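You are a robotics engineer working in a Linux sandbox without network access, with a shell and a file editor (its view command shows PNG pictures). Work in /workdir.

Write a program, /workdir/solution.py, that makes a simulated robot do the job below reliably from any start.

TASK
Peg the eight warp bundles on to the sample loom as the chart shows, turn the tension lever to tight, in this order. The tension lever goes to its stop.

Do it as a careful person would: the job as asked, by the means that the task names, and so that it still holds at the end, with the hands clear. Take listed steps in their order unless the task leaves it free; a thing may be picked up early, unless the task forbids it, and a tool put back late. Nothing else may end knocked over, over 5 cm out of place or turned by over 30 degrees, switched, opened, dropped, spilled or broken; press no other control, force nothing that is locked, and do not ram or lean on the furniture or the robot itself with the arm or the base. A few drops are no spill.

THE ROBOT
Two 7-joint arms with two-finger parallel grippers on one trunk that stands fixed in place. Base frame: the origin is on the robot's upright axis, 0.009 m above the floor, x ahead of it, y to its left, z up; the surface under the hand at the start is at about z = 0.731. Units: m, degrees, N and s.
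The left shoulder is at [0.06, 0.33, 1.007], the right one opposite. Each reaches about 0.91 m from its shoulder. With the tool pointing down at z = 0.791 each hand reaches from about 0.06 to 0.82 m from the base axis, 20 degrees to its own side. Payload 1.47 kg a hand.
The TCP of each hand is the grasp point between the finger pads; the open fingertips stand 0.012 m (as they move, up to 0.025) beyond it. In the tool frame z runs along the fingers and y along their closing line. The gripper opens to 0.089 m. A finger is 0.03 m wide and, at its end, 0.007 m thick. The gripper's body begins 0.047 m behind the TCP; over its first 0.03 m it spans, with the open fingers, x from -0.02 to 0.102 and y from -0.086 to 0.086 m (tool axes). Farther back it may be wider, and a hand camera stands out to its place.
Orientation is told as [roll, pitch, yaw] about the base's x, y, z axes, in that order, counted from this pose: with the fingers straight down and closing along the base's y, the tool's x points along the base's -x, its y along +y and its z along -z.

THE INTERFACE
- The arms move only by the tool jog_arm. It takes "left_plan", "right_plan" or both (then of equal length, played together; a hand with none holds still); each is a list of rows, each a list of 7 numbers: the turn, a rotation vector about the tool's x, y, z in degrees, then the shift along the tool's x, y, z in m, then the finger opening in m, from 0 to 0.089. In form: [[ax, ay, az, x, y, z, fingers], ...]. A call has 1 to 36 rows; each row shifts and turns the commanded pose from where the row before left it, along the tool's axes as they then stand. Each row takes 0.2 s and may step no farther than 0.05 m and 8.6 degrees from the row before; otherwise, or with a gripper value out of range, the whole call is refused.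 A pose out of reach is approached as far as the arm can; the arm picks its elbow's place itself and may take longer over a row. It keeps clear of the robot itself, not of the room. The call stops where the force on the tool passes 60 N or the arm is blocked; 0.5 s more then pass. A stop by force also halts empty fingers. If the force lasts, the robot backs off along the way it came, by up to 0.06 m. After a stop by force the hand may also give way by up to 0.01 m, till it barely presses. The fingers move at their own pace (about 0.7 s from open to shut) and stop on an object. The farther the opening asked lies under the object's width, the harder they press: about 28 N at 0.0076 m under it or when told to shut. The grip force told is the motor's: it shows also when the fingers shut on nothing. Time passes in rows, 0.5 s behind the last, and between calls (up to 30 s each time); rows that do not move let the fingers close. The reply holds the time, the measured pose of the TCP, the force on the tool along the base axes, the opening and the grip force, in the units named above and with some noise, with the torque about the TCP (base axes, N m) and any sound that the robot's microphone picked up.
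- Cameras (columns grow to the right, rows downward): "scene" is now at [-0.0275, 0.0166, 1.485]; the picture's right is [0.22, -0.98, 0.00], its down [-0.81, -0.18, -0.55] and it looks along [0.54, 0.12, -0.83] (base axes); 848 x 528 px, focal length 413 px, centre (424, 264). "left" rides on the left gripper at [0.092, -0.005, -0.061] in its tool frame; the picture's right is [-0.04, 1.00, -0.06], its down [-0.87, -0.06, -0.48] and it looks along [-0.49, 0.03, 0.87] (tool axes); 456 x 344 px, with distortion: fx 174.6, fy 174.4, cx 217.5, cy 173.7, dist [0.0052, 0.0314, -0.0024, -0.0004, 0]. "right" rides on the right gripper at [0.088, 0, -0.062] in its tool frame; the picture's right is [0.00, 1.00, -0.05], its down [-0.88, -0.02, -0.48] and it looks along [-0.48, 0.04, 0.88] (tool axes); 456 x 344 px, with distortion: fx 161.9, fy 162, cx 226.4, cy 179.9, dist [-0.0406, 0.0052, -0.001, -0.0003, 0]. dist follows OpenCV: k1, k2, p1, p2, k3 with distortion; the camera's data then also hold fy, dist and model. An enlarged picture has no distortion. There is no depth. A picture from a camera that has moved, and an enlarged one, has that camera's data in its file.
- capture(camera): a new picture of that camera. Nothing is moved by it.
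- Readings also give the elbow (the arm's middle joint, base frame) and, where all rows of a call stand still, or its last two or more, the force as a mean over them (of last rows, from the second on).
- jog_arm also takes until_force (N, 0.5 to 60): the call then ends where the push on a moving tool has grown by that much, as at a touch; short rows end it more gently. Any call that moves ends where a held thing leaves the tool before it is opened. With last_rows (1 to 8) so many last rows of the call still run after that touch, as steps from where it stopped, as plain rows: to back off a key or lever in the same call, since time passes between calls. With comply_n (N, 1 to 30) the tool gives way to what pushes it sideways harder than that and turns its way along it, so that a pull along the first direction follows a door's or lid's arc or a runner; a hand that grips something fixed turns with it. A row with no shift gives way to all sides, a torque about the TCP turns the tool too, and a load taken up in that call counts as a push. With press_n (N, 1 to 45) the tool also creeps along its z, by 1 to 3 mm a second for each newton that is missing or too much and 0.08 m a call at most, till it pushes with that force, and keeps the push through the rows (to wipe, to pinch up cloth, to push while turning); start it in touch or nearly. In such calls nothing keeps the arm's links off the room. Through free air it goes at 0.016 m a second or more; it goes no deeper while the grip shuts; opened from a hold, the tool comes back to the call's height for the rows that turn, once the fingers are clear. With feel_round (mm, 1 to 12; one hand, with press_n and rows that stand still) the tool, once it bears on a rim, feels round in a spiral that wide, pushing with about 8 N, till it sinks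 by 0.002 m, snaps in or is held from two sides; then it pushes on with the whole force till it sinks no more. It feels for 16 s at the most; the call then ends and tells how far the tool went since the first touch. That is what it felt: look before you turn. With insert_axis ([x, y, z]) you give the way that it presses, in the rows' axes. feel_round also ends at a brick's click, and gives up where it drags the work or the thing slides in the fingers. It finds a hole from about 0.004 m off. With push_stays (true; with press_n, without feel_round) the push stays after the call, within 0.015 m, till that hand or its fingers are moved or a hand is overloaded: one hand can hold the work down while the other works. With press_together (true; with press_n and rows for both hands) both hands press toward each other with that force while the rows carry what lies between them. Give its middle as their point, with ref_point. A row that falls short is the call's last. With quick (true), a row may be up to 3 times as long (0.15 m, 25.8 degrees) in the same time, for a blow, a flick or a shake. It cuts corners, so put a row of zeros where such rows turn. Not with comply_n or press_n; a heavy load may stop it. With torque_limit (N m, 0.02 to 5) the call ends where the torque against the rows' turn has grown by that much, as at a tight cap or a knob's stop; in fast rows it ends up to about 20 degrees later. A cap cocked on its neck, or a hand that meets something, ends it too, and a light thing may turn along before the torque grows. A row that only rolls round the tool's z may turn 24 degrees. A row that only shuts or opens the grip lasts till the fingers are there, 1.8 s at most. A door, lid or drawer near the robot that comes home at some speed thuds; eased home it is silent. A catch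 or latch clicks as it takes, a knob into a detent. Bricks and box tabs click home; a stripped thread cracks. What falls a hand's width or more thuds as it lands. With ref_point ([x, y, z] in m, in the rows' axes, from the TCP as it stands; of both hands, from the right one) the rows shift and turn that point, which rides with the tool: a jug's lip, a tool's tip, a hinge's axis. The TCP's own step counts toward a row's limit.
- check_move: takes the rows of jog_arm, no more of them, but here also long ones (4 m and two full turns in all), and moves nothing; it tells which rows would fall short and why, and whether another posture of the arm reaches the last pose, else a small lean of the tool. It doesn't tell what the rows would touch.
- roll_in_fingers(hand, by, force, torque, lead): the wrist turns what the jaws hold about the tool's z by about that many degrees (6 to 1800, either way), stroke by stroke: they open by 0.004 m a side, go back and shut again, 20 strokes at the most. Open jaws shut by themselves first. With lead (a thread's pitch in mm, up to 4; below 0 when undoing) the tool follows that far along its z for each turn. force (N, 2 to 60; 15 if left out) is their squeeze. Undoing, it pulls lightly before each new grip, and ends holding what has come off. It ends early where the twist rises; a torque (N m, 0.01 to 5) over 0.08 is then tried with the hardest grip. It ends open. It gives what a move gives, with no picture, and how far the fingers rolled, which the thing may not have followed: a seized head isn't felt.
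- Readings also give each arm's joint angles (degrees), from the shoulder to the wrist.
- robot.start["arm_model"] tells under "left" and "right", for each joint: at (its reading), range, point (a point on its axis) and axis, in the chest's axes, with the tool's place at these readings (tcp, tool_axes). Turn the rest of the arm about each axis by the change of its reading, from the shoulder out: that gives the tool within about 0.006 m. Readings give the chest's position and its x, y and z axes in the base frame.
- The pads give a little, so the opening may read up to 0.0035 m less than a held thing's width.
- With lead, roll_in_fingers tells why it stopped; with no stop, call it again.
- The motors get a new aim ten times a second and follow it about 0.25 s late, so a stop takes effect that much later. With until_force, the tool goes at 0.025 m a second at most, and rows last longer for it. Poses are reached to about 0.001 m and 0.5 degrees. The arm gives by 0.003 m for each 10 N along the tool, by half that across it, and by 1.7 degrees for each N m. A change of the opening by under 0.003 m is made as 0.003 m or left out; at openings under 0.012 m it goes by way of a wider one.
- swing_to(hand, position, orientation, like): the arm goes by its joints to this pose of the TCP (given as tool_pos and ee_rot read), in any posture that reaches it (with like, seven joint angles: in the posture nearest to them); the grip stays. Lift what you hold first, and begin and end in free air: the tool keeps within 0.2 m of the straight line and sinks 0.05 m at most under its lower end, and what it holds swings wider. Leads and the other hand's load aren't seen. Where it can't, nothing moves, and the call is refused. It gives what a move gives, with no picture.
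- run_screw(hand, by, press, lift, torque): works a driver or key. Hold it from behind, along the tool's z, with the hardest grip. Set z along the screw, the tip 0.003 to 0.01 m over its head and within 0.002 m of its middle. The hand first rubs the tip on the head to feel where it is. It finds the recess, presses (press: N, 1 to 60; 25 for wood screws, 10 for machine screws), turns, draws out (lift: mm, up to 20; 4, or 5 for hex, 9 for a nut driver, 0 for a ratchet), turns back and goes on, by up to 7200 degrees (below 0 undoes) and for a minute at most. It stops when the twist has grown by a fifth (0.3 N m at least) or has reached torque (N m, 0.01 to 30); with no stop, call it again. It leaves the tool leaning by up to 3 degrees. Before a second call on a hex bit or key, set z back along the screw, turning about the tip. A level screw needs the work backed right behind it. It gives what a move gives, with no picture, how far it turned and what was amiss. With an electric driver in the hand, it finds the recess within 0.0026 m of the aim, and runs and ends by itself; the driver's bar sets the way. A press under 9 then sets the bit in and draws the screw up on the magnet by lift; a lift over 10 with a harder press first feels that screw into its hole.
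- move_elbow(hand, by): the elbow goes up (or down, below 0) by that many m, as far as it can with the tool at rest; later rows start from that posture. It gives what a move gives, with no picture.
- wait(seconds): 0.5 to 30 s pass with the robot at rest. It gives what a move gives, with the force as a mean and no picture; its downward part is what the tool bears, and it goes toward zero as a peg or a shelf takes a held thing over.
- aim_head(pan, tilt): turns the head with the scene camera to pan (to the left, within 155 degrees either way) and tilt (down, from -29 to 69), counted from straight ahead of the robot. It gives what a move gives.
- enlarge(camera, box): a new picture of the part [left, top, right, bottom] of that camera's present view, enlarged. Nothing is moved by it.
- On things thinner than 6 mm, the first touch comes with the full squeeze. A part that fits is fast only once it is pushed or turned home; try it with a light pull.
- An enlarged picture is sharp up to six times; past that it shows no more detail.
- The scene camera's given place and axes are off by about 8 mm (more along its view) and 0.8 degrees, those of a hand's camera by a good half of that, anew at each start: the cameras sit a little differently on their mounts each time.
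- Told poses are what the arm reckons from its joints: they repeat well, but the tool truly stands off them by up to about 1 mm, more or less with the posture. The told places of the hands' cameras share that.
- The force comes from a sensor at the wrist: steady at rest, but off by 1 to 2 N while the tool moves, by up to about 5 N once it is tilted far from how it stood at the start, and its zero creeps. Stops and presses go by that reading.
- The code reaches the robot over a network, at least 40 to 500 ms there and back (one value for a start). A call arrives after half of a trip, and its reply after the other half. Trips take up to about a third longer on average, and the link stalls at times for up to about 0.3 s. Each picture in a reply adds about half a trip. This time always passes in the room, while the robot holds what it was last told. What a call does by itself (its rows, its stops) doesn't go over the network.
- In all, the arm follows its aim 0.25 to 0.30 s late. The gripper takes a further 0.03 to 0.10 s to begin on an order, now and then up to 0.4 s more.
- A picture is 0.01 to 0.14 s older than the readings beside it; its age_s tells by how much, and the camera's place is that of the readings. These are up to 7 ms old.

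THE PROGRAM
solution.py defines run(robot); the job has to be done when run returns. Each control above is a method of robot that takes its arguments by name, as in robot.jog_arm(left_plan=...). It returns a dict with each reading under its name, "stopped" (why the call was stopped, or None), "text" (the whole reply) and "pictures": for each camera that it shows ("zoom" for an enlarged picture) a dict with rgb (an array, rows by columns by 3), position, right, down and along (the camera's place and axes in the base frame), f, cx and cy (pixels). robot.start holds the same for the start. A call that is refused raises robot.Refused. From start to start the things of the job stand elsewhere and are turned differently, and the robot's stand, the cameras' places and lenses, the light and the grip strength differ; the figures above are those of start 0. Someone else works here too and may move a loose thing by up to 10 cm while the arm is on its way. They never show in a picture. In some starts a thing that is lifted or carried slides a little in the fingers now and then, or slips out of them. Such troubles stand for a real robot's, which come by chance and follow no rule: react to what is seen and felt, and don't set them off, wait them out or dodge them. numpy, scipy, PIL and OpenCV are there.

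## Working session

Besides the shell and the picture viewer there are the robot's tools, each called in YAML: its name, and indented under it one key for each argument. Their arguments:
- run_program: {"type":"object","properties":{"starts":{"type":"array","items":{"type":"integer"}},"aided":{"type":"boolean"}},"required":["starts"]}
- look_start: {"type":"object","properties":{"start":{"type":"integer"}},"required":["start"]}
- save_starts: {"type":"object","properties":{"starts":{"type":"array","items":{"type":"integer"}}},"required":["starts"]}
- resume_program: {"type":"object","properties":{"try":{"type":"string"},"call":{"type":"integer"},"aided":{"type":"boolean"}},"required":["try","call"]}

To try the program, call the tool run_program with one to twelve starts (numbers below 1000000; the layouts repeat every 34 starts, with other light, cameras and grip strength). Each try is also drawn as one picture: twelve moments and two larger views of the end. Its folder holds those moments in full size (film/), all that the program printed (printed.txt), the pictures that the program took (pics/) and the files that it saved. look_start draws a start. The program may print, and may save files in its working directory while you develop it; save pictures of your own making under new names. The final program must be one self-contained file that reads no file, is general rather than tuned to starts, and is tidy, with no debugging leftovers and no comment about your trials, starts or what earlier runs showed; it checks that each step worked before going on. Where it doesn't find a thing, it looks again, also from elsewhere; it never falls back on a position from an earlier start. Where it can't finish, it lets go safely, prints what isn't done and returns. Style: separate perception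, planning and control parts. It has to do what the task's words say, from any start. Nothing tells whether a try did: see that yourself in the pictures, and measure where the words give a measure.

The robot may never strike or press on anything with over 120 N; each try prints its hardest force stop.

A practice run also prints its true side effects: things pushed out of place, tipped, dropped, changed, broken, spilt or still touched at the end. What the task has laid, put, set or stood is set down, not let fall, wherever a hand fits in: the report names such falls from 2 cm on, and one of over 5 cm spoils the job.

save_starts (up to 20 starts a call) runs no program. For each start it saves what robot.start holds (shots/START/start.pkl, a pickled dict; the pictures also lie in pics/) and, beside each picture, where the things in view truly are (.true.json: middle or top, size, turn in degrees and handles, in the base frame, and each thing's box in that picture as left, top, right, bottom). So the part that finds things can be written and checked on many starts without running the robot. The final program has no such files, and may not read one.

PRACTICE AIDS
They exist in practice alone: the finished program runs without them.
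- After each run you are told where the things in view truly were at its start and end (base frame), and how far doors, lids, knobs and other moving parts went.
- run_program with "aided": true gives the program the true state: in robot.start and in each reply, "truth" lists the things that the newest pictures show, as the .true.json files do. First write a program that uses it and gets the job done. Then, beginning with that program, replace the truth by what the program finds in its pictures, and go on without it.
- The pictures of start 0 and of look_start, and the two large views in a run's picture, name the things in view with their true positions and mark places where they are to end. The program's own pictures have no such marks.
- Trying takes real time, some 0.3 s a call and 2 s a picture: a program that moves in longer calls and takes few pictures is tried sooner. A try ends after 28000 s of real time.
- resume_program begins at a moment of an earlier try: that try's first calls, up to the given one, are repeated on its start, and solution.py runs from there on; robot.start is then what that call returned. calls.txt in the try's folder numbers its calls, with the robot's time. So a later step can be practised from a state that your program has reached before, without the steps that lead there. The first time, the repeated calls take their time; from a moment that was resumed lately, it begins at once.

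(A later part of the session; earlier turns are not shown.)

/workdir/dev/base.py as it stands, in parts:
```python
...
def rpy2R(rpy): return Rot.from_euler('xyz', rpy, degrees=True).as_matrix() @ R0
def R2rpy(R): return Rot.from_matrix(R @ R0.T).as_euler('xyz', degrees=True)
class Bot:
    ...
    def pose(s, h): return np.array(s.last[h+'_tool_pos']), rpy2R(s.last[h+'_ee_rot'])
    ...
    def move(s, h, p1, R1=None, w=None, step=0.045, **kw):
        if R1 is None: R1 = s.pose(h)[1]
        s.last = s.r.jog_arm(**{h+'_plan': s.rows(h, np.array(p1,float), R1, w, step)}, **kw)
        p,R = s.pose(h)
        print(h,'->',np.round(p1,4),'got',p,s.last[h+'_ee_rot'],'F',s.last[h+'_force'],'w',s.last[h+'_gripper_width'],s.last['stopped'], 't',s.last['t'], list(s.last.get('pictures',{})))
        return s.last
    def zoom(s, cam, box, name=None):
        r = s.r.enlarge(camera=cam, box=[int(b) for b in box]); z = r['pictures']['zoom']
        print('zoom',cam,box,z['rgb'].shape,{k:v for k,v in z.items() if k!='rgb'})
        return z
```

```bash
cd /workdir/runs/003_start0; ls . pics film; head -30 printed.txt; cat calls.txt | cut -c1-200
```

```text
.:
calls.txt
film
film.png
pics
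printed.txt
solution.py

film:
00_0s.png
01_0s.png
02_6s.png
03_6s.png
04_6s.png
05_6s.png
06_11s.png
07_11s.png
08_11s.png
09_11s.png
10_12s.png
11_12s.png

pics:
000_left.json
000_left.png
000_right.json
000_right.png
000_scene.json
000_scene.png
003_left.json
003_left.png
004_zoom.json
004_zoom.png
007_left.json
007_left.png
008_zoom.json
008_zoom.png
009_zoom.json
009_zoom.png
010_zoom.json
010_zoom.png
011_zoom.json
011_zoom.png
013_zoom.json
013_zoom.png
014_zoom.json
014_zoom.png
015_zoom.json
015_zoom.png
016_zoom.json
016_zoom.png
right -> [ 0.45 -0.25  1.05] got [ 0.4505 -0.2502  1.0505] [0.2, 28.2, 0.2] F [0.0, 0.1, 0.3] w 0.0889 None t 1.5 []
t: 1.5
left_tool_pos: [0.4602, 0.2714, 1.0313]
left_ee_rot: [0.1, 0.0, 0.0]
left_force: [0.1, 0.0, 0.2]
left_torque: [0.0, 0.02, -0.01]
left_gripper_width: 0.0889
left_grip_force: 0.0
left_joint angles: [71.7, -26.4, -52.6, 120.4, -21.3, 77.3, -153.0]
left_elbow: [0.0682, 0.44, 1.2839]
right_tool_pos: [0.4505, -0.2502, 1.0505]
right_ee_rot: [0.2, 28.2, 0.2]
right_force: [0.0, 0.1, 0.3]
right_torque: [-0.02, -0.03, 0.02]
right_gripper_width: 0.0889
right_grip_force: 0.0
right_joint angles: [40.8, 10.3, -35.8, 91.8, 8.4, 108.0, -175.6]
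right_elbow: [0.1508, -0.292, 1.288]
right joints allow a turn about the tool's z of: [360.0, 0.0]
chest position: [-0.0001, -0.0, 1.007]
chest axes: [[1.0, -0.0001, 0.0], [0.0001, 1.0, -0.0001], [0.0, 0.0001, 1.0]]
head pan, tilt: [12.6, 56.5]
left -> [0.6 0.4 1. ] got [0.5995 0.3999 1.0007] [0.3, -34.8, -0.2] F [-0.7, 0.8, 0.6] w 0.0889 None t 3.3 []
zoom left [114, 40, 342, 212] (347, 456, 3) {'position': array([0.4895, 0.3937, 0.9978]), 'right': array([0.0037, 0.9972, 0.0748]), 'down': array([ 0.4407, -0.0689,  0.895 ]), 'along': array([ 0.8976,  0.0297, -0.4398]), 'f': 352.2, 'cx': 207.3, 'cy': 267.2, 'age_s': 0.052}
left -> [0.58 0.17 0.95] got [0.5807 0.1707 0.9506] [-0.3, 27.8, 0.2] F [1.4, -1.0, -0.5] w 0.0889 None t 6.2 []
zoom left [0, 0, 456, 344] (347, 456, 3) {'position': array([0.5271, 0.1635, 1.0463]), 'right': array([0.0594, 0.9979, 0.0259]), 'down': array([ 0.998 , -0.0599,  0.0205]), 'along': array([ 0.022 ,  0.0246, -0.9995]), 'f': 181.3, 'cx': 219.7, 'cy': 173.9, 'age_s': 0.033}
zoom left [114, 86, 342, 258] (347, 456, 3) {'position': array([0.5271, 0.1636, 1.0466]), 'right': array([0.0593, 0.9979, 0.0255]), 'down': array([ 0.998 , -0.0598,  0.0214]), 'along': array([ 0.0228,  0.0242, -0.9995]), 'f': 352.0, 'cx': 207.3, 'cy': 176.0, 'age_s': 0.041}
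zoom left [114, 86, 228, 172] (347, 456, 3) {'position': array([0.5271, 0.1636, 1.0466]), 'right': array([0.0593, 0.9979, 0.0255]), 'down': array([ 0.9979, -0.0599,  0.0216]), 'along': array([ 0.0231,  0.0242, -0.9995]), 'f': 701.8, 'cx': 413.5, 'cy': 351.7, 'age_s': 0.039}
zoom left [180, 100, 256, 157] (347, 456, 3) {'position': array([0.527 , 0.1636, 1.0467]), 'right': array([0.0593, 0.9979, 0.0255]), 'down': array([ 0.9979, -0.0599,  0.0218]), 'along': array([ 0.0232,  0.0242, -0.9994]), 'f': 1049.0, 'cx': 224.9, 'cy': 443.8, 'age_s': 0.023}
left -> [0.62 0.52 0.9 ] got [0.617  0.4885 0.9041] [0.1, 27.9, 0.0] F [0.9, -0.8, -0.3] w 0.0889 None t 10.4 []
1 1.5 s jog_arm
2 3.3 s jog_arm
3 3.5 s capture
4 3.8 s enlarge
5 6.2 s jog_arm
6 6.4 s capture
7 6.6 s enlarge
8 6.9 s enlarge
9 7.1 s enlarge
10 7.3 s enlarge
11 10.4 s jog_arm
12 10.6 s enlarge
13 10.9 s enlarge
14 11.2 s enlarge
15 11.4 s enlarge
```

```bash
cd /workdir; cat > dev/mont.py <<'EOF'
#!/usr/bin/env python3
import sys
from PIL import Image, ImageDraw
# usage: mont.py out cols scale files...
out, cols, sc = sys.argv[1], int(sys.argv[2]), float(sys.argv[3])
fs = sys.argv[4:]
ims=[Image.open(f).convert('RGB') for f in fs]
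ims=[i.resize((int(i.width*sc),int(i.height*sc)),Image.LANCZOS) for i in ims]
w=max(i.width for i in ims);h=max(i.height for i in ims)
W=Image.new('RGB',(w*cols,h*((len(ims)+cols-1)//cols)))
for k,(i,f) in enumerate(zip(ims,fs)):
    ImageDraw.Draw(i).text((3,3),f.split('/')[-1],fill=(255,255,0))
    W.paste(i,((k%cols)*w,(k//cols)*h))
W.save(out)
EOF
chmod +x dev/mont.py; cd runs/003_start0/pics; ../../../dev/mont.py /tmp/m.png 3 1.2 003_left.png 004_zoom.png 008_zoom.png 009_zoom.png 010_zoom.png 011_zoom.png 013_zoom.png 014_zoom.png; ../../../dev/mont.py /tmp/m2.png 2 1 015_zoom.png 016_zoom.png
```

```text
(no output)
```

View /tmp/m.png

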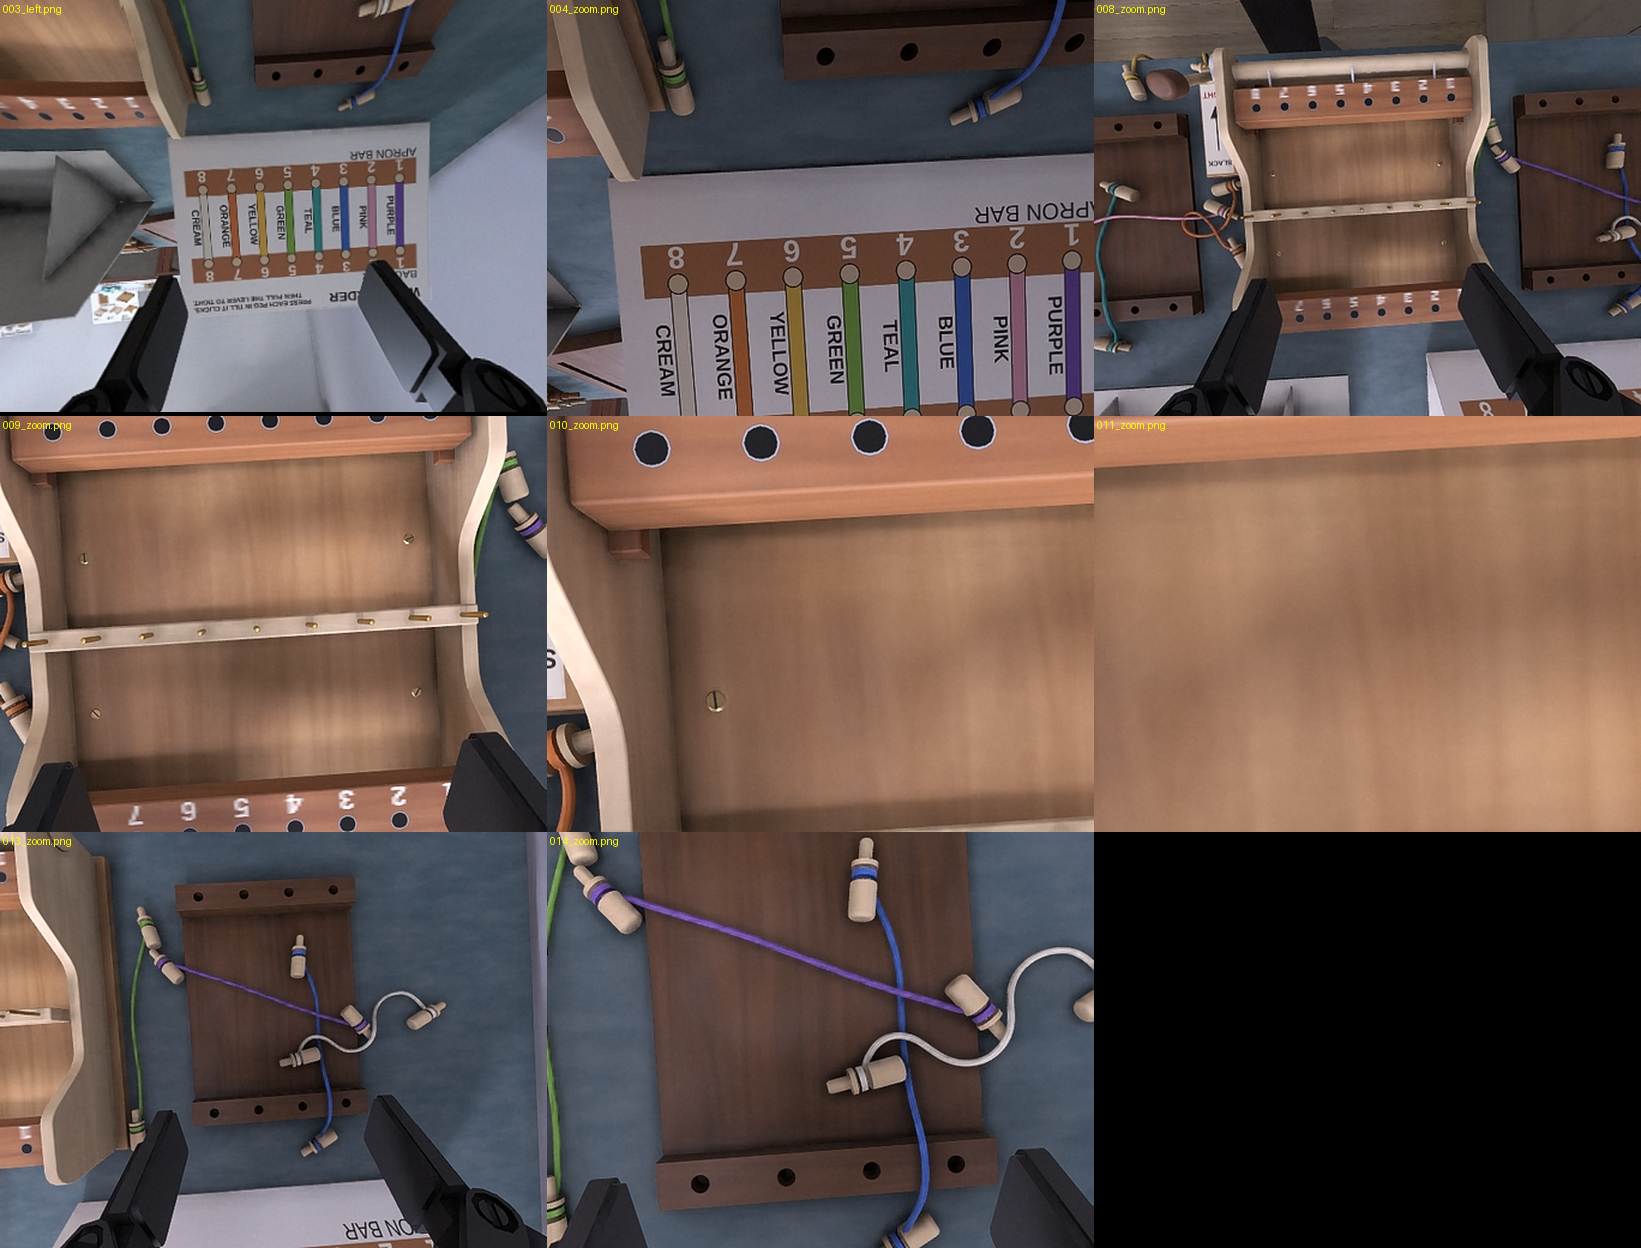

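View /tmp/m2.png

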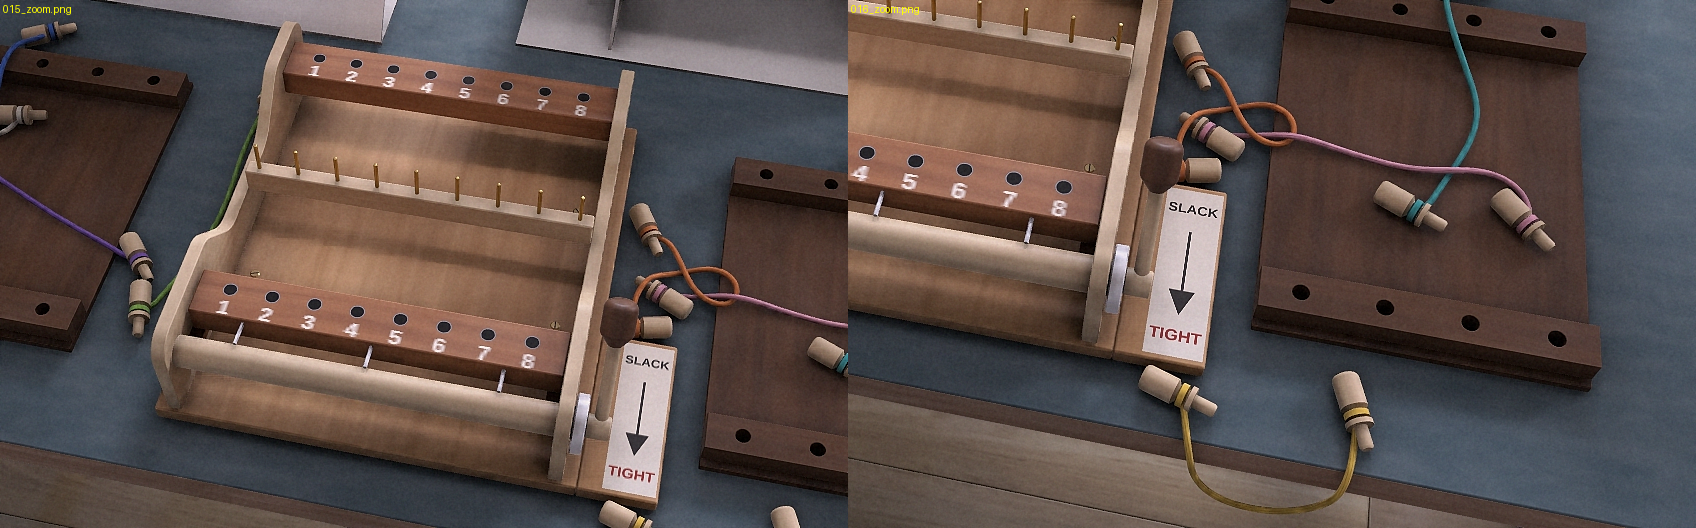

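```bash
cd /workdir; cat > dev/cam.py <<'EOF'
import numpy as np, json, cv2
from PIL import Image
def load(path):
    d=json.load(open(path[:-4]+'.json')); d['rgb']=np.array(Image.open(path).convert('RGB')); return d
def axes(p): return np.array([p['right'],p['down'],p['along']],float)
def project(p,X):
    X=np.asarray(X,float); c=(X-np.array(p['position']))@axes(p).T
    x,y=c[...,0]/c[...,2],c[...,1]/c[...,2]
    if p.get('dist') is not None:
        k1,k2,p1,p2,k3=p['dist']; r=x*x+y*y; g=1+k1*r+k2*r*r+k3*r**3
        x,y=x*g+2*p1*x*y+p2*(r+2*x*x), y*g+p1*(r+2*y*y)+2*p2*x*y
    return np.stack([p['f']*x+p['cx'],p.get('fy',p['f'])*y+p['cy']],-1)
def ray(p,uv):
    uv=np.asarray(uv,float)
    d=np.stack([(uv[...,0]-p['cx'])/p['f'],(uv[...,1]-p['cy'])/p.get('fy',p['f']),np.ones(uv.shape[:-1])],-1)@axes(p)
    return d/np.linalg.norm(d,axis=-1,keepdims=True)
def onz(p,uv,z):
    d=ray(p,uv); o=np.array(p['position']); return o+d*((z-o[2])/d[...,2:3])
def tri(obs):
    A=np.zeros((3,3));b=np.zeros(3)
    for p,uv in obs:
        d=ray(p,uv);M=np.eye(3)-np.outer(d,d);A+=M;b+=M@np.array(p['position'])
    return np.linalg.solve(A,b)
EOF
python3 -c "
import sys; sys.path.insert(0,'dev')
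from cam import *
np.set_printoptions(precision=4,suppress=True)
P='runs/003_start0/pics/'
a=load(P+'016_zoom.png'); s=load(P+'015_zoom.png'); h=load(P+'008_zoom.png'); z=load(P+'014_zoom.png')
print('yellow2',onz(a,[[1345-848,375],[1368-848,448]],0.738))
print('yellow1',onz(a,[[1145-848,377],[1215-848,410]],0.738))
print('blue',onz(z,np.array([[861-547,921-832],[867-547,838-832]])/1.2,0.744))
print('purple',onz(z,np.array([[956-547,983-832],[1002-547,1037-832]])/1.2,0.744))
for n,us,uh in [('a1',(230,289),(1452,97)),('a8',(532,342),(1256,109)),('b2',(356,63),(1435,308)),('b7',(544,91),(1299,318)),('knob',(620,310),(1165,84))]:
    print(n,tri([(s,us),(h,(np.array(uh)-[1094,0])/1.2)]))
import pickle
for st in range(12):
    d=pickle.load(open(f'shots/{st}/start.pkl','rb'))
    from scipy.spatial.transform import Rotation as Rot
    for hnd in ('left','right'):
        p=d['pictures'][hnd]; R=np.diag([-1,1,-1])
        print(st,hnd,R@(np.array(p['position'])-d[hnd+'_tool_pos']),R@np.array(p['along']),R@np.array(p['right']),p['f'],p['cx'],p['cy'],p['model'],p['dist'])
"

```

```text
yellow2 [[ 0.3678 -0.135   0.738 ]
 [ 0.3238 -0.151   0.738 ]]
yellow1 [[ 0.3404 -0.018   0.738 ]
 [ 0.3282 -0.0614  0.738 ]]
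blue [[0.4976 0.5341 0.744 ]
 [0.4479 0.5408 0.744 ]]
purple [[0.5387 0.5904 0.744 ]
 [0.5736 0.6172 0.744 ]]
a1 [0.4178 0.2692 0.8098]
a8 [0.4183 0.057  0.8019]
b2 [0.6416 0.2372 0.8167]
b7 [0.6634 0.0874 0.7874]
knob [0.4177 0.0034 0.8553]
0 left [ 0.0922 -0.0066 -0.0608] [-0.4854  0.0313  0.8737] [-0.0417  0.9974 -0.0589] 174.6 217.5 173.7 radial [ 0.0052  0.0314 -0.0024 -0.0004  0.    ]
0 right [ 0.0869  0.0017 -0.0613] [-0.4762  0.0415  0.8784] [-0.0015  0.9989 -0.048 ] 161.9 226.4 179.9 radial [-0.0406  0.0052 -0.001  -0.0003  0.    ]
1 left [ 0.0853  0.0051 -0.0621] [-0.5741 -0.0475  0.8173] [-0.0143  0.9988  0.048 ] 167.2 232.4 180.0 radial [ 0.0152 -0.0011 -0.0018  0.0011  0.    ]
1 right [ 0.0844  0.0063 -0.061 ] [-0.5337  0.0557  0.8438] [-0.0124  0.9972 -0.0737] 189.5 217.7 175.3 radial [ 0.008  -0.0157 -0.0007  0.0007  0.    ]
2 left [ 0.0928 -0.0038 -0.0614] [-0.4986 -0.0086  0.8668] [-0.0709  0.997  -0.0309] 192.4 227.2 176.9 radial [-0.0262 -0.0039  0.0003  0.0002  0.    ]
2 right [ 0.089  -0.0027 -0.063 ] [-0.5855 -0.0213  0.8105] [0.002  0.9996 0.0277] 175.3 218.8 173.8 radial [-0.0273  0.0149 -0.0011 -0.0011  0.    ]
3 left [ 0.0909 -0.0024 -0.0635] [-0.5018 -0.0087  0.865 ] [0.065  0.9968 0.0478] 144.1 229.4 171.4 radial [-0.0535  0.0223  0.0001  0.0011  0.    ]
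3 right [ 0.0894  0.0027 -0.0649] [-0.4828 -0.0372  0.8749] [0.0517 0.9961 0.0709] 223.6 229.5 173.0 radial [-0.0391 -0.014   0.0026 -0.0011  0.    ]
4 left [ 0.0895  0.0011 -0.0624] [-0.4987  0.0639  0.8645] [-0.0378  0.9948 -0.0954] 149.5 219.9 174.3 radial [-0.0091  0.0014  0.0005 -0.0002  0.    ]
4 right [ 0.0881  0.0008 -0.0627] [-0.5278 -0.0199  0.8492] [-0.0803  0.9965 -0.0266] 181.5 238.0 169.0 radial [-0.0326  0.      0.     -0.0017  0.    ]
5 left [ 0.0855 -0.006  -0.0624] [-0.5095  0.0666  0.8579] [ 0.1235  0.9923 -0.0037] 150.3 235.4 170.7 radial [-0.0084  0.0128  0.0011  0.0014  0.    ]
5 right [ 0.0856 -0.0039 -0.0636] [-0.5066  0.0598  0.8601] [ 0.0679  0.9972 -0.0295] 185.0 235.8 172.0 radial [-0.0293  0.0091  0.0006 -0.001   0.    ]
6 left [ 0.0929  0.0025 -0.0652] [-0.4971  0.0188  0.8675] [-0.0401  0.9982 -0.0447] 154.1 233.8 174.1 radial [-0.0207  0.0102 -0.001  -0.0016  0.    ]
6 right [ 0.0941  0.0023 -0.0641] [-0.5346 -0.0377  0.8442] [0.0472 0.9961 0.0743] 185.9 215.5 171.7 radial [-0.0135  0.0014  0.0014 -0.0004  0.    ]
7 left [ 0.0851 -0.0058 -0.063 ] [-0.5719 -0.0162  0.8202] [0.0166 0.9994 0.0312] 149.2 230.8 172.5 radial [ 0.0073  0.0029 -0.0003  0.0003  0.    ]
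7 right [ 0.0886  0.0021 -0.0642] [-0.5641  0.0544  0.8239] [ 0.0263  0.9985 -0.0479] 169.7 224.9 170.5 radial [-0.0603  0.0064 -0.0011 -0.0003  0.    ]
8 left [ 0.0913  0.0003 -0.0638] [-0.4651 -0.0685  0.8827] [-0.0368  0.9977  0.0581] 152.2 231.7 165.6 radial [-0.0468  0.0156  0.0018 -0.0004  0.    ]
8 right [ 0.0876 -0.0032 -0.0625] [-0.4862 -0.0414  0.8729] [-0.0804  0.9967  0.0025] 196.4 225.9 168.8 radial [-0.0621  0.0001 -0.0004 -0.0002  0.    ]
9 left [ 0.0888 -0.0001 -0.0618] [-0.5211 -0.054   0.8519] [0.0086 0.9976 0.0684] 214.0 219.4 175.3 radial [-0.0554 -0.0045  0.0005 -0.0002  0.    ]
9 right [ 0.0852  0.0017 -0.0616] [-0.4916 -0.0117  0.8708] [0.0448 0.9982 0.0387] 190.1 226.5 180.3 radial [-0.0493  0.0173  0.0019  0.0003  0.    ]
10 left [ 0.0859  0.0003 -0.0638] [-0.5537 -0.0352  0.832 ] [0.0513 0.9958 0.0762] 198.4 229.8 167.6 radial [-0.0143 -0.0135 -0.0001 -0.0002  0.    ]
10 right [ 0.092  0.007 -0.065] [-0.56   -0.0268  0.8281] [0.0449 0.997  0.0626] 213.7 221.8 170.1 radial [-0.0082 -0.0197  0.0007  0.0004  0.    ]
11 left [ 0.0887 -0.0012 -0.0653] [-0.5232  0.0349  0.8515] [ 0.0583  0.9983 -0.005 ] 161.4 214.3 173.5 radial [-0.0267  0.014   0.0004  0.0005  0.    ]
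11 right [ 0.0908  0.002  -0.0612] [-0.5032 -0.0497  0.8627] [0.0235 0.9972 0.0711] 204.3 225.4 166.1 radial [ 0.0092 -0.0219 -0.      0.0002  0.    ]
```

```bash
cd /workdir; cat >> dev/base.py <<'EOF'
def skew(a): return np.array([[0,-a[2],a[1]],[a[2],0,-a[0]],[-a[1],a[0],0]])
class Kin:
    def __init__(s, start, h):
        m=start['arm_model'][h]; s.o=np.array(start['chest position'])
        s.at=np.radians(m['at']); s.rng=np.radians(m['range']); s.pt=np.array(m['point'])+s.o
        s.ax=np.array(m['axis']); s.ax/=np.linalg.norm(s.ax,axis=1)[:,None]
        s.tcp=np.array(m['tcp'])+s.o; s.R=np.array(m['tool_axes']).T
        s.K=[skew(a) for a in s.ax]; s.K2=[k@k for k in s.K]
    def fk(s,q):
        R=np.eye(3);t=np.zeros(3);P=[];A=[]
        for i in range(7):
            P.append(R@s.pt[i]+t);A.append(R@s.ax[i]);d=q[i]-s.at[i]
            R=R@(np.eye(3)+np.sin(d)*s.K[i]+(1-np.cos(d))*s.K2[i]); t=P[-1]-R@s.pt[i]
        return R@s.tcp+t,R@s.R,np.array(P),np.array(A)
    def ik(s,p,R,q0,n=60):
        q=np.array(q0,float)
        for _ in range(n):
            pp,RR,P,A=s.fk(q); e=np.r_[p-pp,0.3*Rot.from_matrix(R@RR.T).as_rotvec()]
            if np.linalg.norm(e)<1e-4: return q
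            J=np.vstack([np.cross(A,pp-P).T,0.3*A.T])
            dq=J.T@np.linalg.solve(J@J.T+1e-4*np.eye(6),e); dq*=min(1,0.4/np.abs(dq).max())
            q=q+dq; q[6]=(q[6]+np.pi)%(2*np.pi)-np.pi; q[:6]=np.clip(q[:6],s.rng[:6,0],s.rng[:6,1])
        return None
def swing(b,h,p,R,seed=None):
    k=Kin(b.r.start,h); q=k.ik(np.array(p,float),R,np.radians(seed if seed is not None else b.last[h+'_joint angles']))
    kw={} if q is None else dict(like=[float(x) for x in np.degrees(q)])
    t=time.time()
    b.last=b.r.swing_to(hand=h,position=[float(x) for x in p],orientation=[float(x) for x in R2rpy(R)],**kw)
    print('swing',h,np.round(p,4),'got',b.last[h+'_tool_pos'],b.last[h+'_ee_rot'],'want',None if q is None else np.degrees(q).round(),'q',b.last[h+'_joint angles'],b.last['stopped'],'t',b.last['t'],'real',round(time.time()-t,1))
def zoomat(b,cam,X,half):
    p=b.r.capture(camera=cam)['pictures'][cam] if cam!='scene' else b.r.start['pictures']['scene']
    c=np.array([p['right'],p['down'],p['along']])@(np.array(X)-p['position']); u=p['f']*c[0]/c[2]+p['cx']; v=p['f']*c[1]/c[2]+p['cy']
    r=half*p['f']/c[2]; H,W=p['rgb'].shape[:2]
    return b.r.enlarge(camera=cam,box=[int(max(0,u-r*W/H)),int(max(0,v-r)),int(min(W,u+r*W/H)),int(min(H,v+r))])
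EOF
python3 -c "
import sys; sys.path.insert(0,'dev')
from cam import *
z=load('runs/003_start0/pics/014_zoom.png')
print('cream',onz(z,np.array([[905-547,1070-832],[828-547,1087-832]])/1.2,0.744))
"
cat dev/base.py > solution.py; cat >> solution.py <<'EOF'
def pegs(r):
    t=r.get('truth')
    t=t['things'] if isinstance(t,dict) else t
    return [{k:v for k,v in x.items() if k in('name','centre','yaw','tilt','foot_top_z')} for x in t if x['centre'][2]>0.77]
def run(robot):
    b = Bot(robot); T=time.time()
    head=np.array([0.5885,0.5568,0.744]); tip=np.array([0.5957,0.5102,0.744])
    a=(head-tip)/np.linalg.norm(head-tip); g=head-0.008*a
    yaw=np.degrees(np.arctan2(a[1],a[0]))
    swing(b,'right',[0.35,-0.35,1.05],rpy2R([0,0,-45]))
    swing(b,'left',g+[0,0,0.12],rpy2R([0,0,yaw]))
    b.move('left',g+[0,0,0.06],w=0.035)
    b.zoom('left',[0,0,456,344])
    b.move('left',g+[0,0,0.01],w=0.035,until_force=4,step=0.004)
    b.zoom('left',[0,0,456,344])
    p,R=b.pose('left')
    b.move('left',p+[0,0,0.004])
    b.move('left',p+[0,0,0.004],w=0.0)
    print(b.last['text'])
    b.zoom('left',[0,0,456,344])
    b.move('left',[0.55,0.57,1.1],step=0.02)
    print('real',time.time()-T)
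    for i in range(8):
        r=zoomat(b,'scene',[0.55,0.57,0.96],0.16); print(r['t'],pegs(r),time.time()-T)
    b.zoom('left',[0,0,456,344])
    b.move('left',[0.48,0.25,1.15],step=0.02)
    for i in range(8):
        r=zoomat(b,'scene',[0.48,0.25,0.91],0.06); print(r['t'],pegs(r),time.time()-T)
    r=robot.wait(seconds=5); print(r['text'],time.time()-T)
    for i in range(4):
        r=zoomat(b,'scene',[0.48,0.25,0.91],0.06); print(r['t'],pegs(r),time.time()-T)
EOF
```

```text
cream [[0.58995689 0.55569943 0.744     ]
 [0.59717488 0.50774014 0.744     ]]
```

```bash
cd /workdir; sed -i 's/head=np.array(\[0.5885,0.5568,0.744\]); tip=np.array(\[0.5957,0.5102,0.744\])/head=np.array([0.594,0.5535,0.744]); tip=np.array([0.601,0.5055,0.744])/' solution.py
```

```text
(no output)
```

run_program:
  starts: [0]
  aided: true

```text
start 0: the program crashed; ended at 13 s after 11 calls; force stops 0; side effects: none; picture: runs/004_start0/film.png
truly, at the start (base frame, m): warp bundle middle [0.52, 0.491, 0.74]; warp peg middle [0.56, 0.601, 0.744], turned 131.0 degrees; warp peg middle [0.48, 0.381, 0.738], turned -49.0 degrees; warp bundle middle [0.532, -0.129, 0.74]; warp peg middle [0.502, -0.217, 0.744], turned 134.0 degrees; warp peg middle [0.532, -0.016, 0.738], turned 153.0 degrees; warp bundle middle [0.59, 0.553, 0.743]; warp peg middle [0.479, 0.535, 0.744], turned -97.0 degrees; warp peg middle [0.701, 0.548, 0.738], turned -150.0 degrees; warp bundle middle [0.602, -0.172, 0.744]; warp peg middle [0.496, -0.147, 0.744], turned 155.0 degrees; warp peg middle [0.709, -0.178, 0.738], turned 165.0 degrees; warp bundle middle [0.548, 0.341, 0.733]; warp peg middle [0.435, 0.363, 0.738], turned 107.0 degrees; warp peg middle [0.669, 0.334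, 0.738], turned -89.0 degrees; warp bundle middle [0.314, -0.078, 0.707]
truly, at the end (base frame, m): warp bundle middle [0.52, 0.491, 0.74]; warp peg middle [0.56, 0.601, 0.744], turned 131.0 degrees; warp peg middle [0.48, 0.381, 0.738], turned -49.0 degrees; warp bundle middle [0.532, -0.129, 0.74]; warp peg middle [0.502, -0.217, 0.744], turned 134.0 degrees; warp peg middle [0.532, -0.016, 0.738], turned 153.0 degrees; warp bundle middle [0.59, 0.554, 0.743]; warp peg middle [0.479, 0.535, 0.744], turned -97.0 degrees; warp peg middle [0.7, 0.548, 0.738], turned -151.0 degrees; warp bundle middle [0.602, -0.172, 0.744]; warp peg middle [0.496, -0.147, 0.744], turned 155.0 degrees; warp peg middle [0.709, -0.178, 0.738], turned 165.0 degrees; warp bundle middle [0.548, 0.341, 0.733]; warp peg middle [0.435, 0.363, 0.738], turned 107.0 degrees; warp peg middle [0.669, 0.334, 0.738], turned -89.0 degrees; warp bundle middle [0.314, -0.078, 0.707]
0.5956 0.5456 0.7672] [-0.2, 0.1, 98.4] F [-0.9, -0.6, 2.4] w 0.0352 stopped in row 12 (left hand): the force on the tool changed by as much as was asked; the commanded pose now lies on the row's line, as far along as the tool got t 8.7 []
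zoom left [0, 0, 456, 344] (347, 456, 3) {'position': array([0.6154, 0.4555, 0.8279]), 'right': array([-0.9929, -0.1057,  0.0536]), 'down': array([-0.067 ,  0.8737,  0.4818]), 'along': array([-0.0978,  0.4748, -0.8746]), 'f': 181.3, 'cx': 219.7, 'cy': 173.9, 'age_s': 0.022}
left -> [0.5956 0.5456 0.7712] got [0.5949 0.5454 0.7706] [-0.2, 0.2, 98.4] F [0.3, 0.2, -0.2] w 0.0348 None t 10.1 []
left -> [0.5956 0.5456 0.7712] got [0.5969 0.5468 0.7756] [-0.4, 0.1, 98.4] F [-1.0, -0.1, 7.2] w 0.0 None t 11.4 []
t: 11.4
left_tool_pos: [0.5969, 0.5468, 0.7756]
left_ee_rot: [-0.4, 0.1, 98.4]
left_force: [-1.0, -0.1, 7.2]
left_torque: [0.0, 0.02, -0.01]
left_gripper_width: 0.0
left_grip_force: 22.2
left_joint angles: [15.1, 45.3, -44.5, 99.7, 39.7, 51.6, -128.1]
left_elbow: [0.2961, 0.304, 1.1869]
right_tool_pos: [0.3506, -0.3488, 1.05]
right_ee_rot: [0.0, 0.2, -45.0]
right_force: [0.1, -0.1, 0.4]
right_torque: [0.02, 0.01, 0.0]
right_gripper_width: 0.0889
right_grip_force: 0.1
right_joint angles: [33.6, -42.6, -26.1, 135.0, -17.2, 84.9, -119.5]
right_elbow: [-0.0628, -0.4401, 1.255]
left joints allow a turn about the tool's z of: [100.0, -310.0]
chest position: [-0.0001, -0.0002, 1.007]
chest axes: [[1.0, 0.0, 0.0002], [0.0, 1.0, 0.0001], [-0.0002, -0.0001, 1.0]]
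head pan, tilt: [12.6, 56.5]
zoom left [0, 0, 456, 344] (347, 456, 3) {'position': array([0.6163, 0.457 , 0.8366]), 'right': array([-0.9933, -0.1051,  0.0499]), 'down': array([-0.0682,  0.8731,  0.4828]), 'along': array([-0.0943,  0.4761, -0.8743]), 'f': 181.3, 'cx': 219.7, 'cy': 173.9, 'age_s': 0.039}
left -> [0.55 0.57 1.1 ] got [0.5895 0.5478 0.8138] [-0.1, 0.2, 98.4] F [-0.4, -0.4, -0.1] w 0.0 stopped in row 3 (left hand): the held thing left the tool; the commanded pose is now the measured one t 12.8 []
real 13.847085952758789
Traceback (most recent call last):
  File "solution.py", line 87, in run
    r=zoomat(b,'scene',[0.55,0.57,0.96],0.16); print(r['t'],pegs(r),time.time()-T)
                                                     ~^^^^^
KeyError: 't'
```

```bash
cd /workdir/runs/004_start0; head -4 printed.txt | cut -c1-300; ../../dev/mont.py /tmp/m.png 3 1.2 pics/00[1-9]_zoom.png pics/01*_zoom.png; ls pics
```

```text
swing right [ 0.35 -0.35  1.05] got [0.3509, -0.3487, 1.0502] [0.0, 0.2, -45.0] want [  34.  -43.  -26.  135.  -18.   85. -119.] q [33.6, -42.6, -26.1, 135.0, -17.2, 84.9, -119.5] None t 2.1 real 1.2
swing left [0.5952 0.5456 0.864 ] got [0.5954, 0.545, 0.8633] [0.0, 0.2, 98.2] want [  22.   40.  -55.   97.   36.   63. -126.] q [19.2, 37.7, -51.1, 97.4, 33.1, 61.2, -124.5] None t 4.3 real 1.4
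left -> [0.5952 0.5456 0.804 ] got [0.5947 0.5467 0.8048] [-0.3, 0.2, 98.5] F [-0.1, 0.2, -0.1] w 0.0348 None t 5.4 []
zoom left [0, 0, 456, 344] (347, 456, 3) {'position': array([0.6139, 0.4571, 0.8652]), 'right': array([-0.993 , -0.1057,  0.0528]), 'down': array([-0.0674,  0.8741,  0.481 ]), 'along': array([-0.097 ,  0.4741, -0.8751]), 'f': 181.3, 'cx': 219.7, 'cy': 173.9, 'age_s': 0.036}
000_left.json
000_left.png
000_right.json
000_right.png
000_scene.json
000_scene.png
005_zoom.json
005_zoom.png
007_zoom.json
007_zoom.png
011_zoom.json
011_zoom.png
013_zoom.json
013_zoom.png
```

View /tmp/m.png

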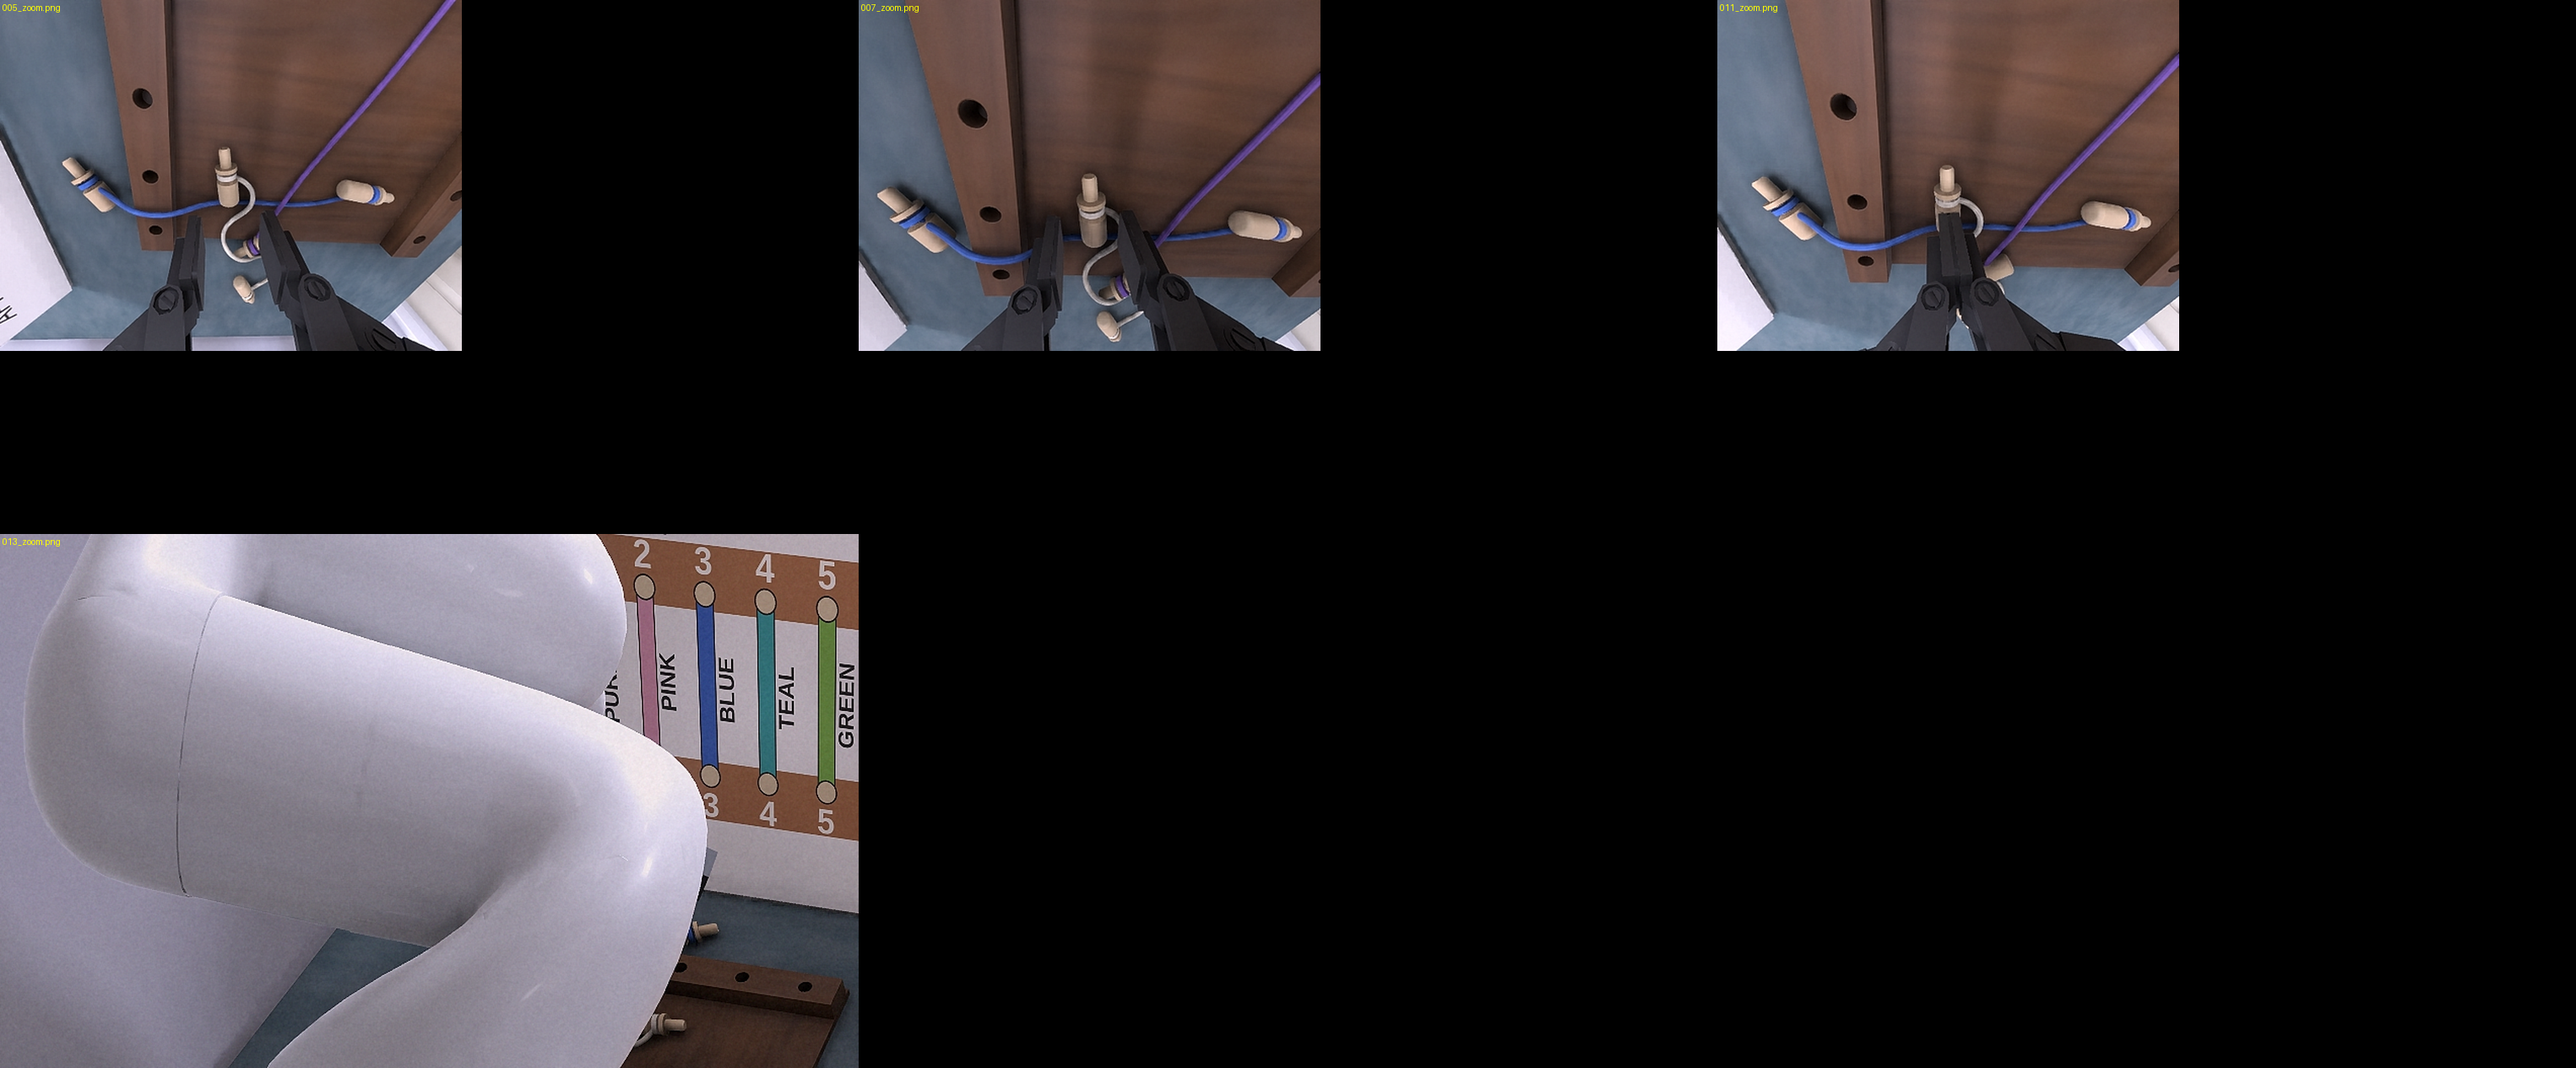

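```bash
cd /workdir; python3 - <<'EOF'
s=open('solution.py').read()
i=s.index("    b.move('left',g+[0,0,0.06]"); 
s=s[:i]+'''    b.move('left',g+[0,0,0.04],w=0.028)
    b.move('left',g+[0,0,0.01],w=0.028,until_force=6,step=0.004)
    b.last=robot.jog_arm(left_plan=[[0,0,0,0,0,0,0.0]]); b.w['left']=0
    print(b.last['left_tool_pos'],b.last['left_gripper_width'],b.last['left_force'])
    b.move('left',[0.59,0.55,0.9],step=0.02)
    b.move('left',[0.55,0.55,1.1],step=0.02)
    b.zoom('left',[0,0,456,344])
    b.move('left',[0.45,0.25,1.15],step=0.02)
    for i in range(6):
        r=zoomat(b,'scene',[0.45,0.23,0.89],0.06); print(list(r),r['text'][:300],pegs(r),time.time()-T)
    r=robot.wait(seconds=5); print(r['t'],time.time()-T)
    for i in range(3):
        r=zoomat(b,'scene',[0.45,0.23,0.89],0.06); print(pegs(r),time.time()-T)
'''
s=s.replace("g=head-0.008*a","g=head-0.016*a")
open('solution.py','w').write(s)
EOF
sed -i "s/        print('zoom'.*/        pass/" solution.py dev/base.py
```

```text
(no output)
```

run_program:
  starts: [0]
  aided: true

```text
start 0: the program ran to its end; ended at 27 s after 19 calls; force stops 0; side effects: warp peg cream back is still touched; picture: runs/005_start0/film.png
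truly, at the start (base frame, m): warp bundle middle [0.52, 0.491, 0.74]; warp peg middle [0.56, 0.601, 0.744], turned 131.0 degrees; warp peg middle [0.48, 0.381, 0.738], turned -49.0 degrees; warp bundle middle [0.532, -0.129, 0.74]; warp peg middle [0.502, -0.217, 0.744], turned 134.0 degrees; warp peg middle [0.532, -0.016, 0.738], turned 153.0 degrees; warp bundle middle [0.59, 0.553, 0.743]; warp peg middle [0.479, 0.535, 0.744], turned -97.0 degrees; warp peg middle [0.701, 0.548, 0.738], turned -150.0 degrees; warp bundle middle [0.602, -0.172, 0.744]; warp peg middle [0.496, -0.147, 0.744], turned 155.0 degrees; warp peg middle [0.709, -0.178, 0.738], turned 165.0 degrees; warp bundle middle [0.548, 0.341, 0.733]; warp peg middle [0.435, 0.363, 0.738], turned 107.0 degrees; warp peg middle [0.669, 0.334, 0.738], turned -89.0 degrees; warp bundle middle [0.314, -0.078, 0.707]
truly, at the end (base frame, m): warp bundle middle [0.521, 0.491, 0.74]; warp peg middle [0.566, 0.597, 0.744], turned -42.0 degrees; warp peg middle [0.48, 0.381, 0.739], turned -49.0 degrees; warp bundle middle [0.532, -0.129, 0.74]; warp peg middle [0.502, -0.217, 0.744], turned 134.0 degrees; warp peg middle [0.532, -0.016, 0.738], turned 153.0 degrees; warp bundle middle [0.59, 0.553, 0.744]; warp peg middle [0.479, 0.535, 0.744], turned -97.0 degrees; warp peg middle [0.701, 0.548, 0.738], turned -150.0 degrees; warp bundle middle [0.602, -0.172, 0.744]; warp peg middle [0.496, -0.147, 0.744], turned 155.0 degrees; warp peg middle [0.709, -0.178, 0.738], turned 165.0 degrees; warp bundle middle [0.548, 0.341, 0.733]; warp peg middle [0.435, 0.363, 0.738], turned 107.0 degrees; warp peg middle [0.669, 0.334, 0.738], turned -89.0 degrees; warp bundle middle [0.314, -0.078, 0.707]
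swing right [ 0.35 -0.35  1.05] got [0.3509, -0.3487, 1.0502] [0.0, 0.2, -45.0] want [  34.  -43.  -26.  135.  -18.   85. -119.] q [33.6, -42.6, -26.1, 135.0, -17.2, 84.9, -119.5] None t 2.1 real 1.2
swing left [0.5963 0.5377 0.864 ] got [0.596, 0.5379, 0.8636] [0.0, 0.1, 98.5] want [  23.   39.  -55.   98.   36.   62. -125.] q [20.5, 37.4, -51.5, 98.1, 33.0, 61.0, -123.5] None t 4.3 real 1.3
left -> [0.5963 0.5377 0.784 ] got [0.5963 0.5375 0.7843] [0.2, 0.1, 98.4] F [0.2, 0.1, -0.3] w 0.0279 None t 5.5 []
left -> [0.5963 0.5377 0.754 ] got [0.5961 0.5376 0.7649] [0.2, 0.1, 98.3] F [-0.1, 0.0, 0.4] w 0.0279 stopped in row 7 (left hand): the force on the tool changed by as much as was asked; the commanded pose now lies on the row's line, as far along as the tool got t 7.6 []
[0.5961, 0.5375, 0.7651] 0.0161 [-0.3, -0.3, 0.4]
left -> [0.59 0.55 0.9 ] got [0.5894 0.5498 0.9001] [0.2, 0.1, 98.3] F [0.0, -0.1, -0.2] w 0.0161 None t 11.1 []
left -> [0.55 0.55 1.1 ] got [0.5493 0.5498 1.0999] [0.0, 0.0, 98.4] F [-0.1, -0.1, -0.3] w 0.0161 None t 14.0 []
left -> [0.45 0.25 1.15] got [0.4498 0.2503 1.1494] [-0.1, 0.0, 98.4] F [0.1, 0.1, -0.2] w 0.0161 None t 18.1 []
['stopped', 'text', '8.25 times; it has an f, cx and cy of its own', 'truth', 'pictures'] 8.25 times; it has an f, cx and cy of its own [] 26.16794443130493
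['stopped', 'text', '8.25 times; it has an f, cx and cy of its own', 'truth', 'pictures'] 8.25 times; it has an f, cx and cy of its own [] 27.087000370025635
['stopped', 'text', '8.25 times; it has an f, cx and cy of its own', 'truth', 'pictures'] 8.25 times; it has an f, cx and cy of its own [] 27.990591764450073
['stopped', 'text', '8.25 times; it has an f, cx and cy of its own', 'truth', 'pictures'] 8.25 times; it has an f, cx and cy of its own [] 28.884822607040405
['stopped', 'text', '8.25 times; it has an f, cx and cy of its own', 'truth', 'pictures'] 8.25 times; it has an f, cx and cy of its own [] 29.781052827835083
['stopped', 'text', '8.25 times; it has an f, cx and cy of its own', 'truth', 'pictures'] 8.25 times; it has an f, cx and cy of its own [] 30.649178504943848
25.6 37.33417773246765
[] 38.15777850151062
[] 38.859694480895996
[] 39.50067400932312
```

```bash
cd /workdir/runs/005_start0; ../../dev/mont.py /tmp/m.png 4 0.45 pics/*_zoom.png
```

```text
(no output)
```

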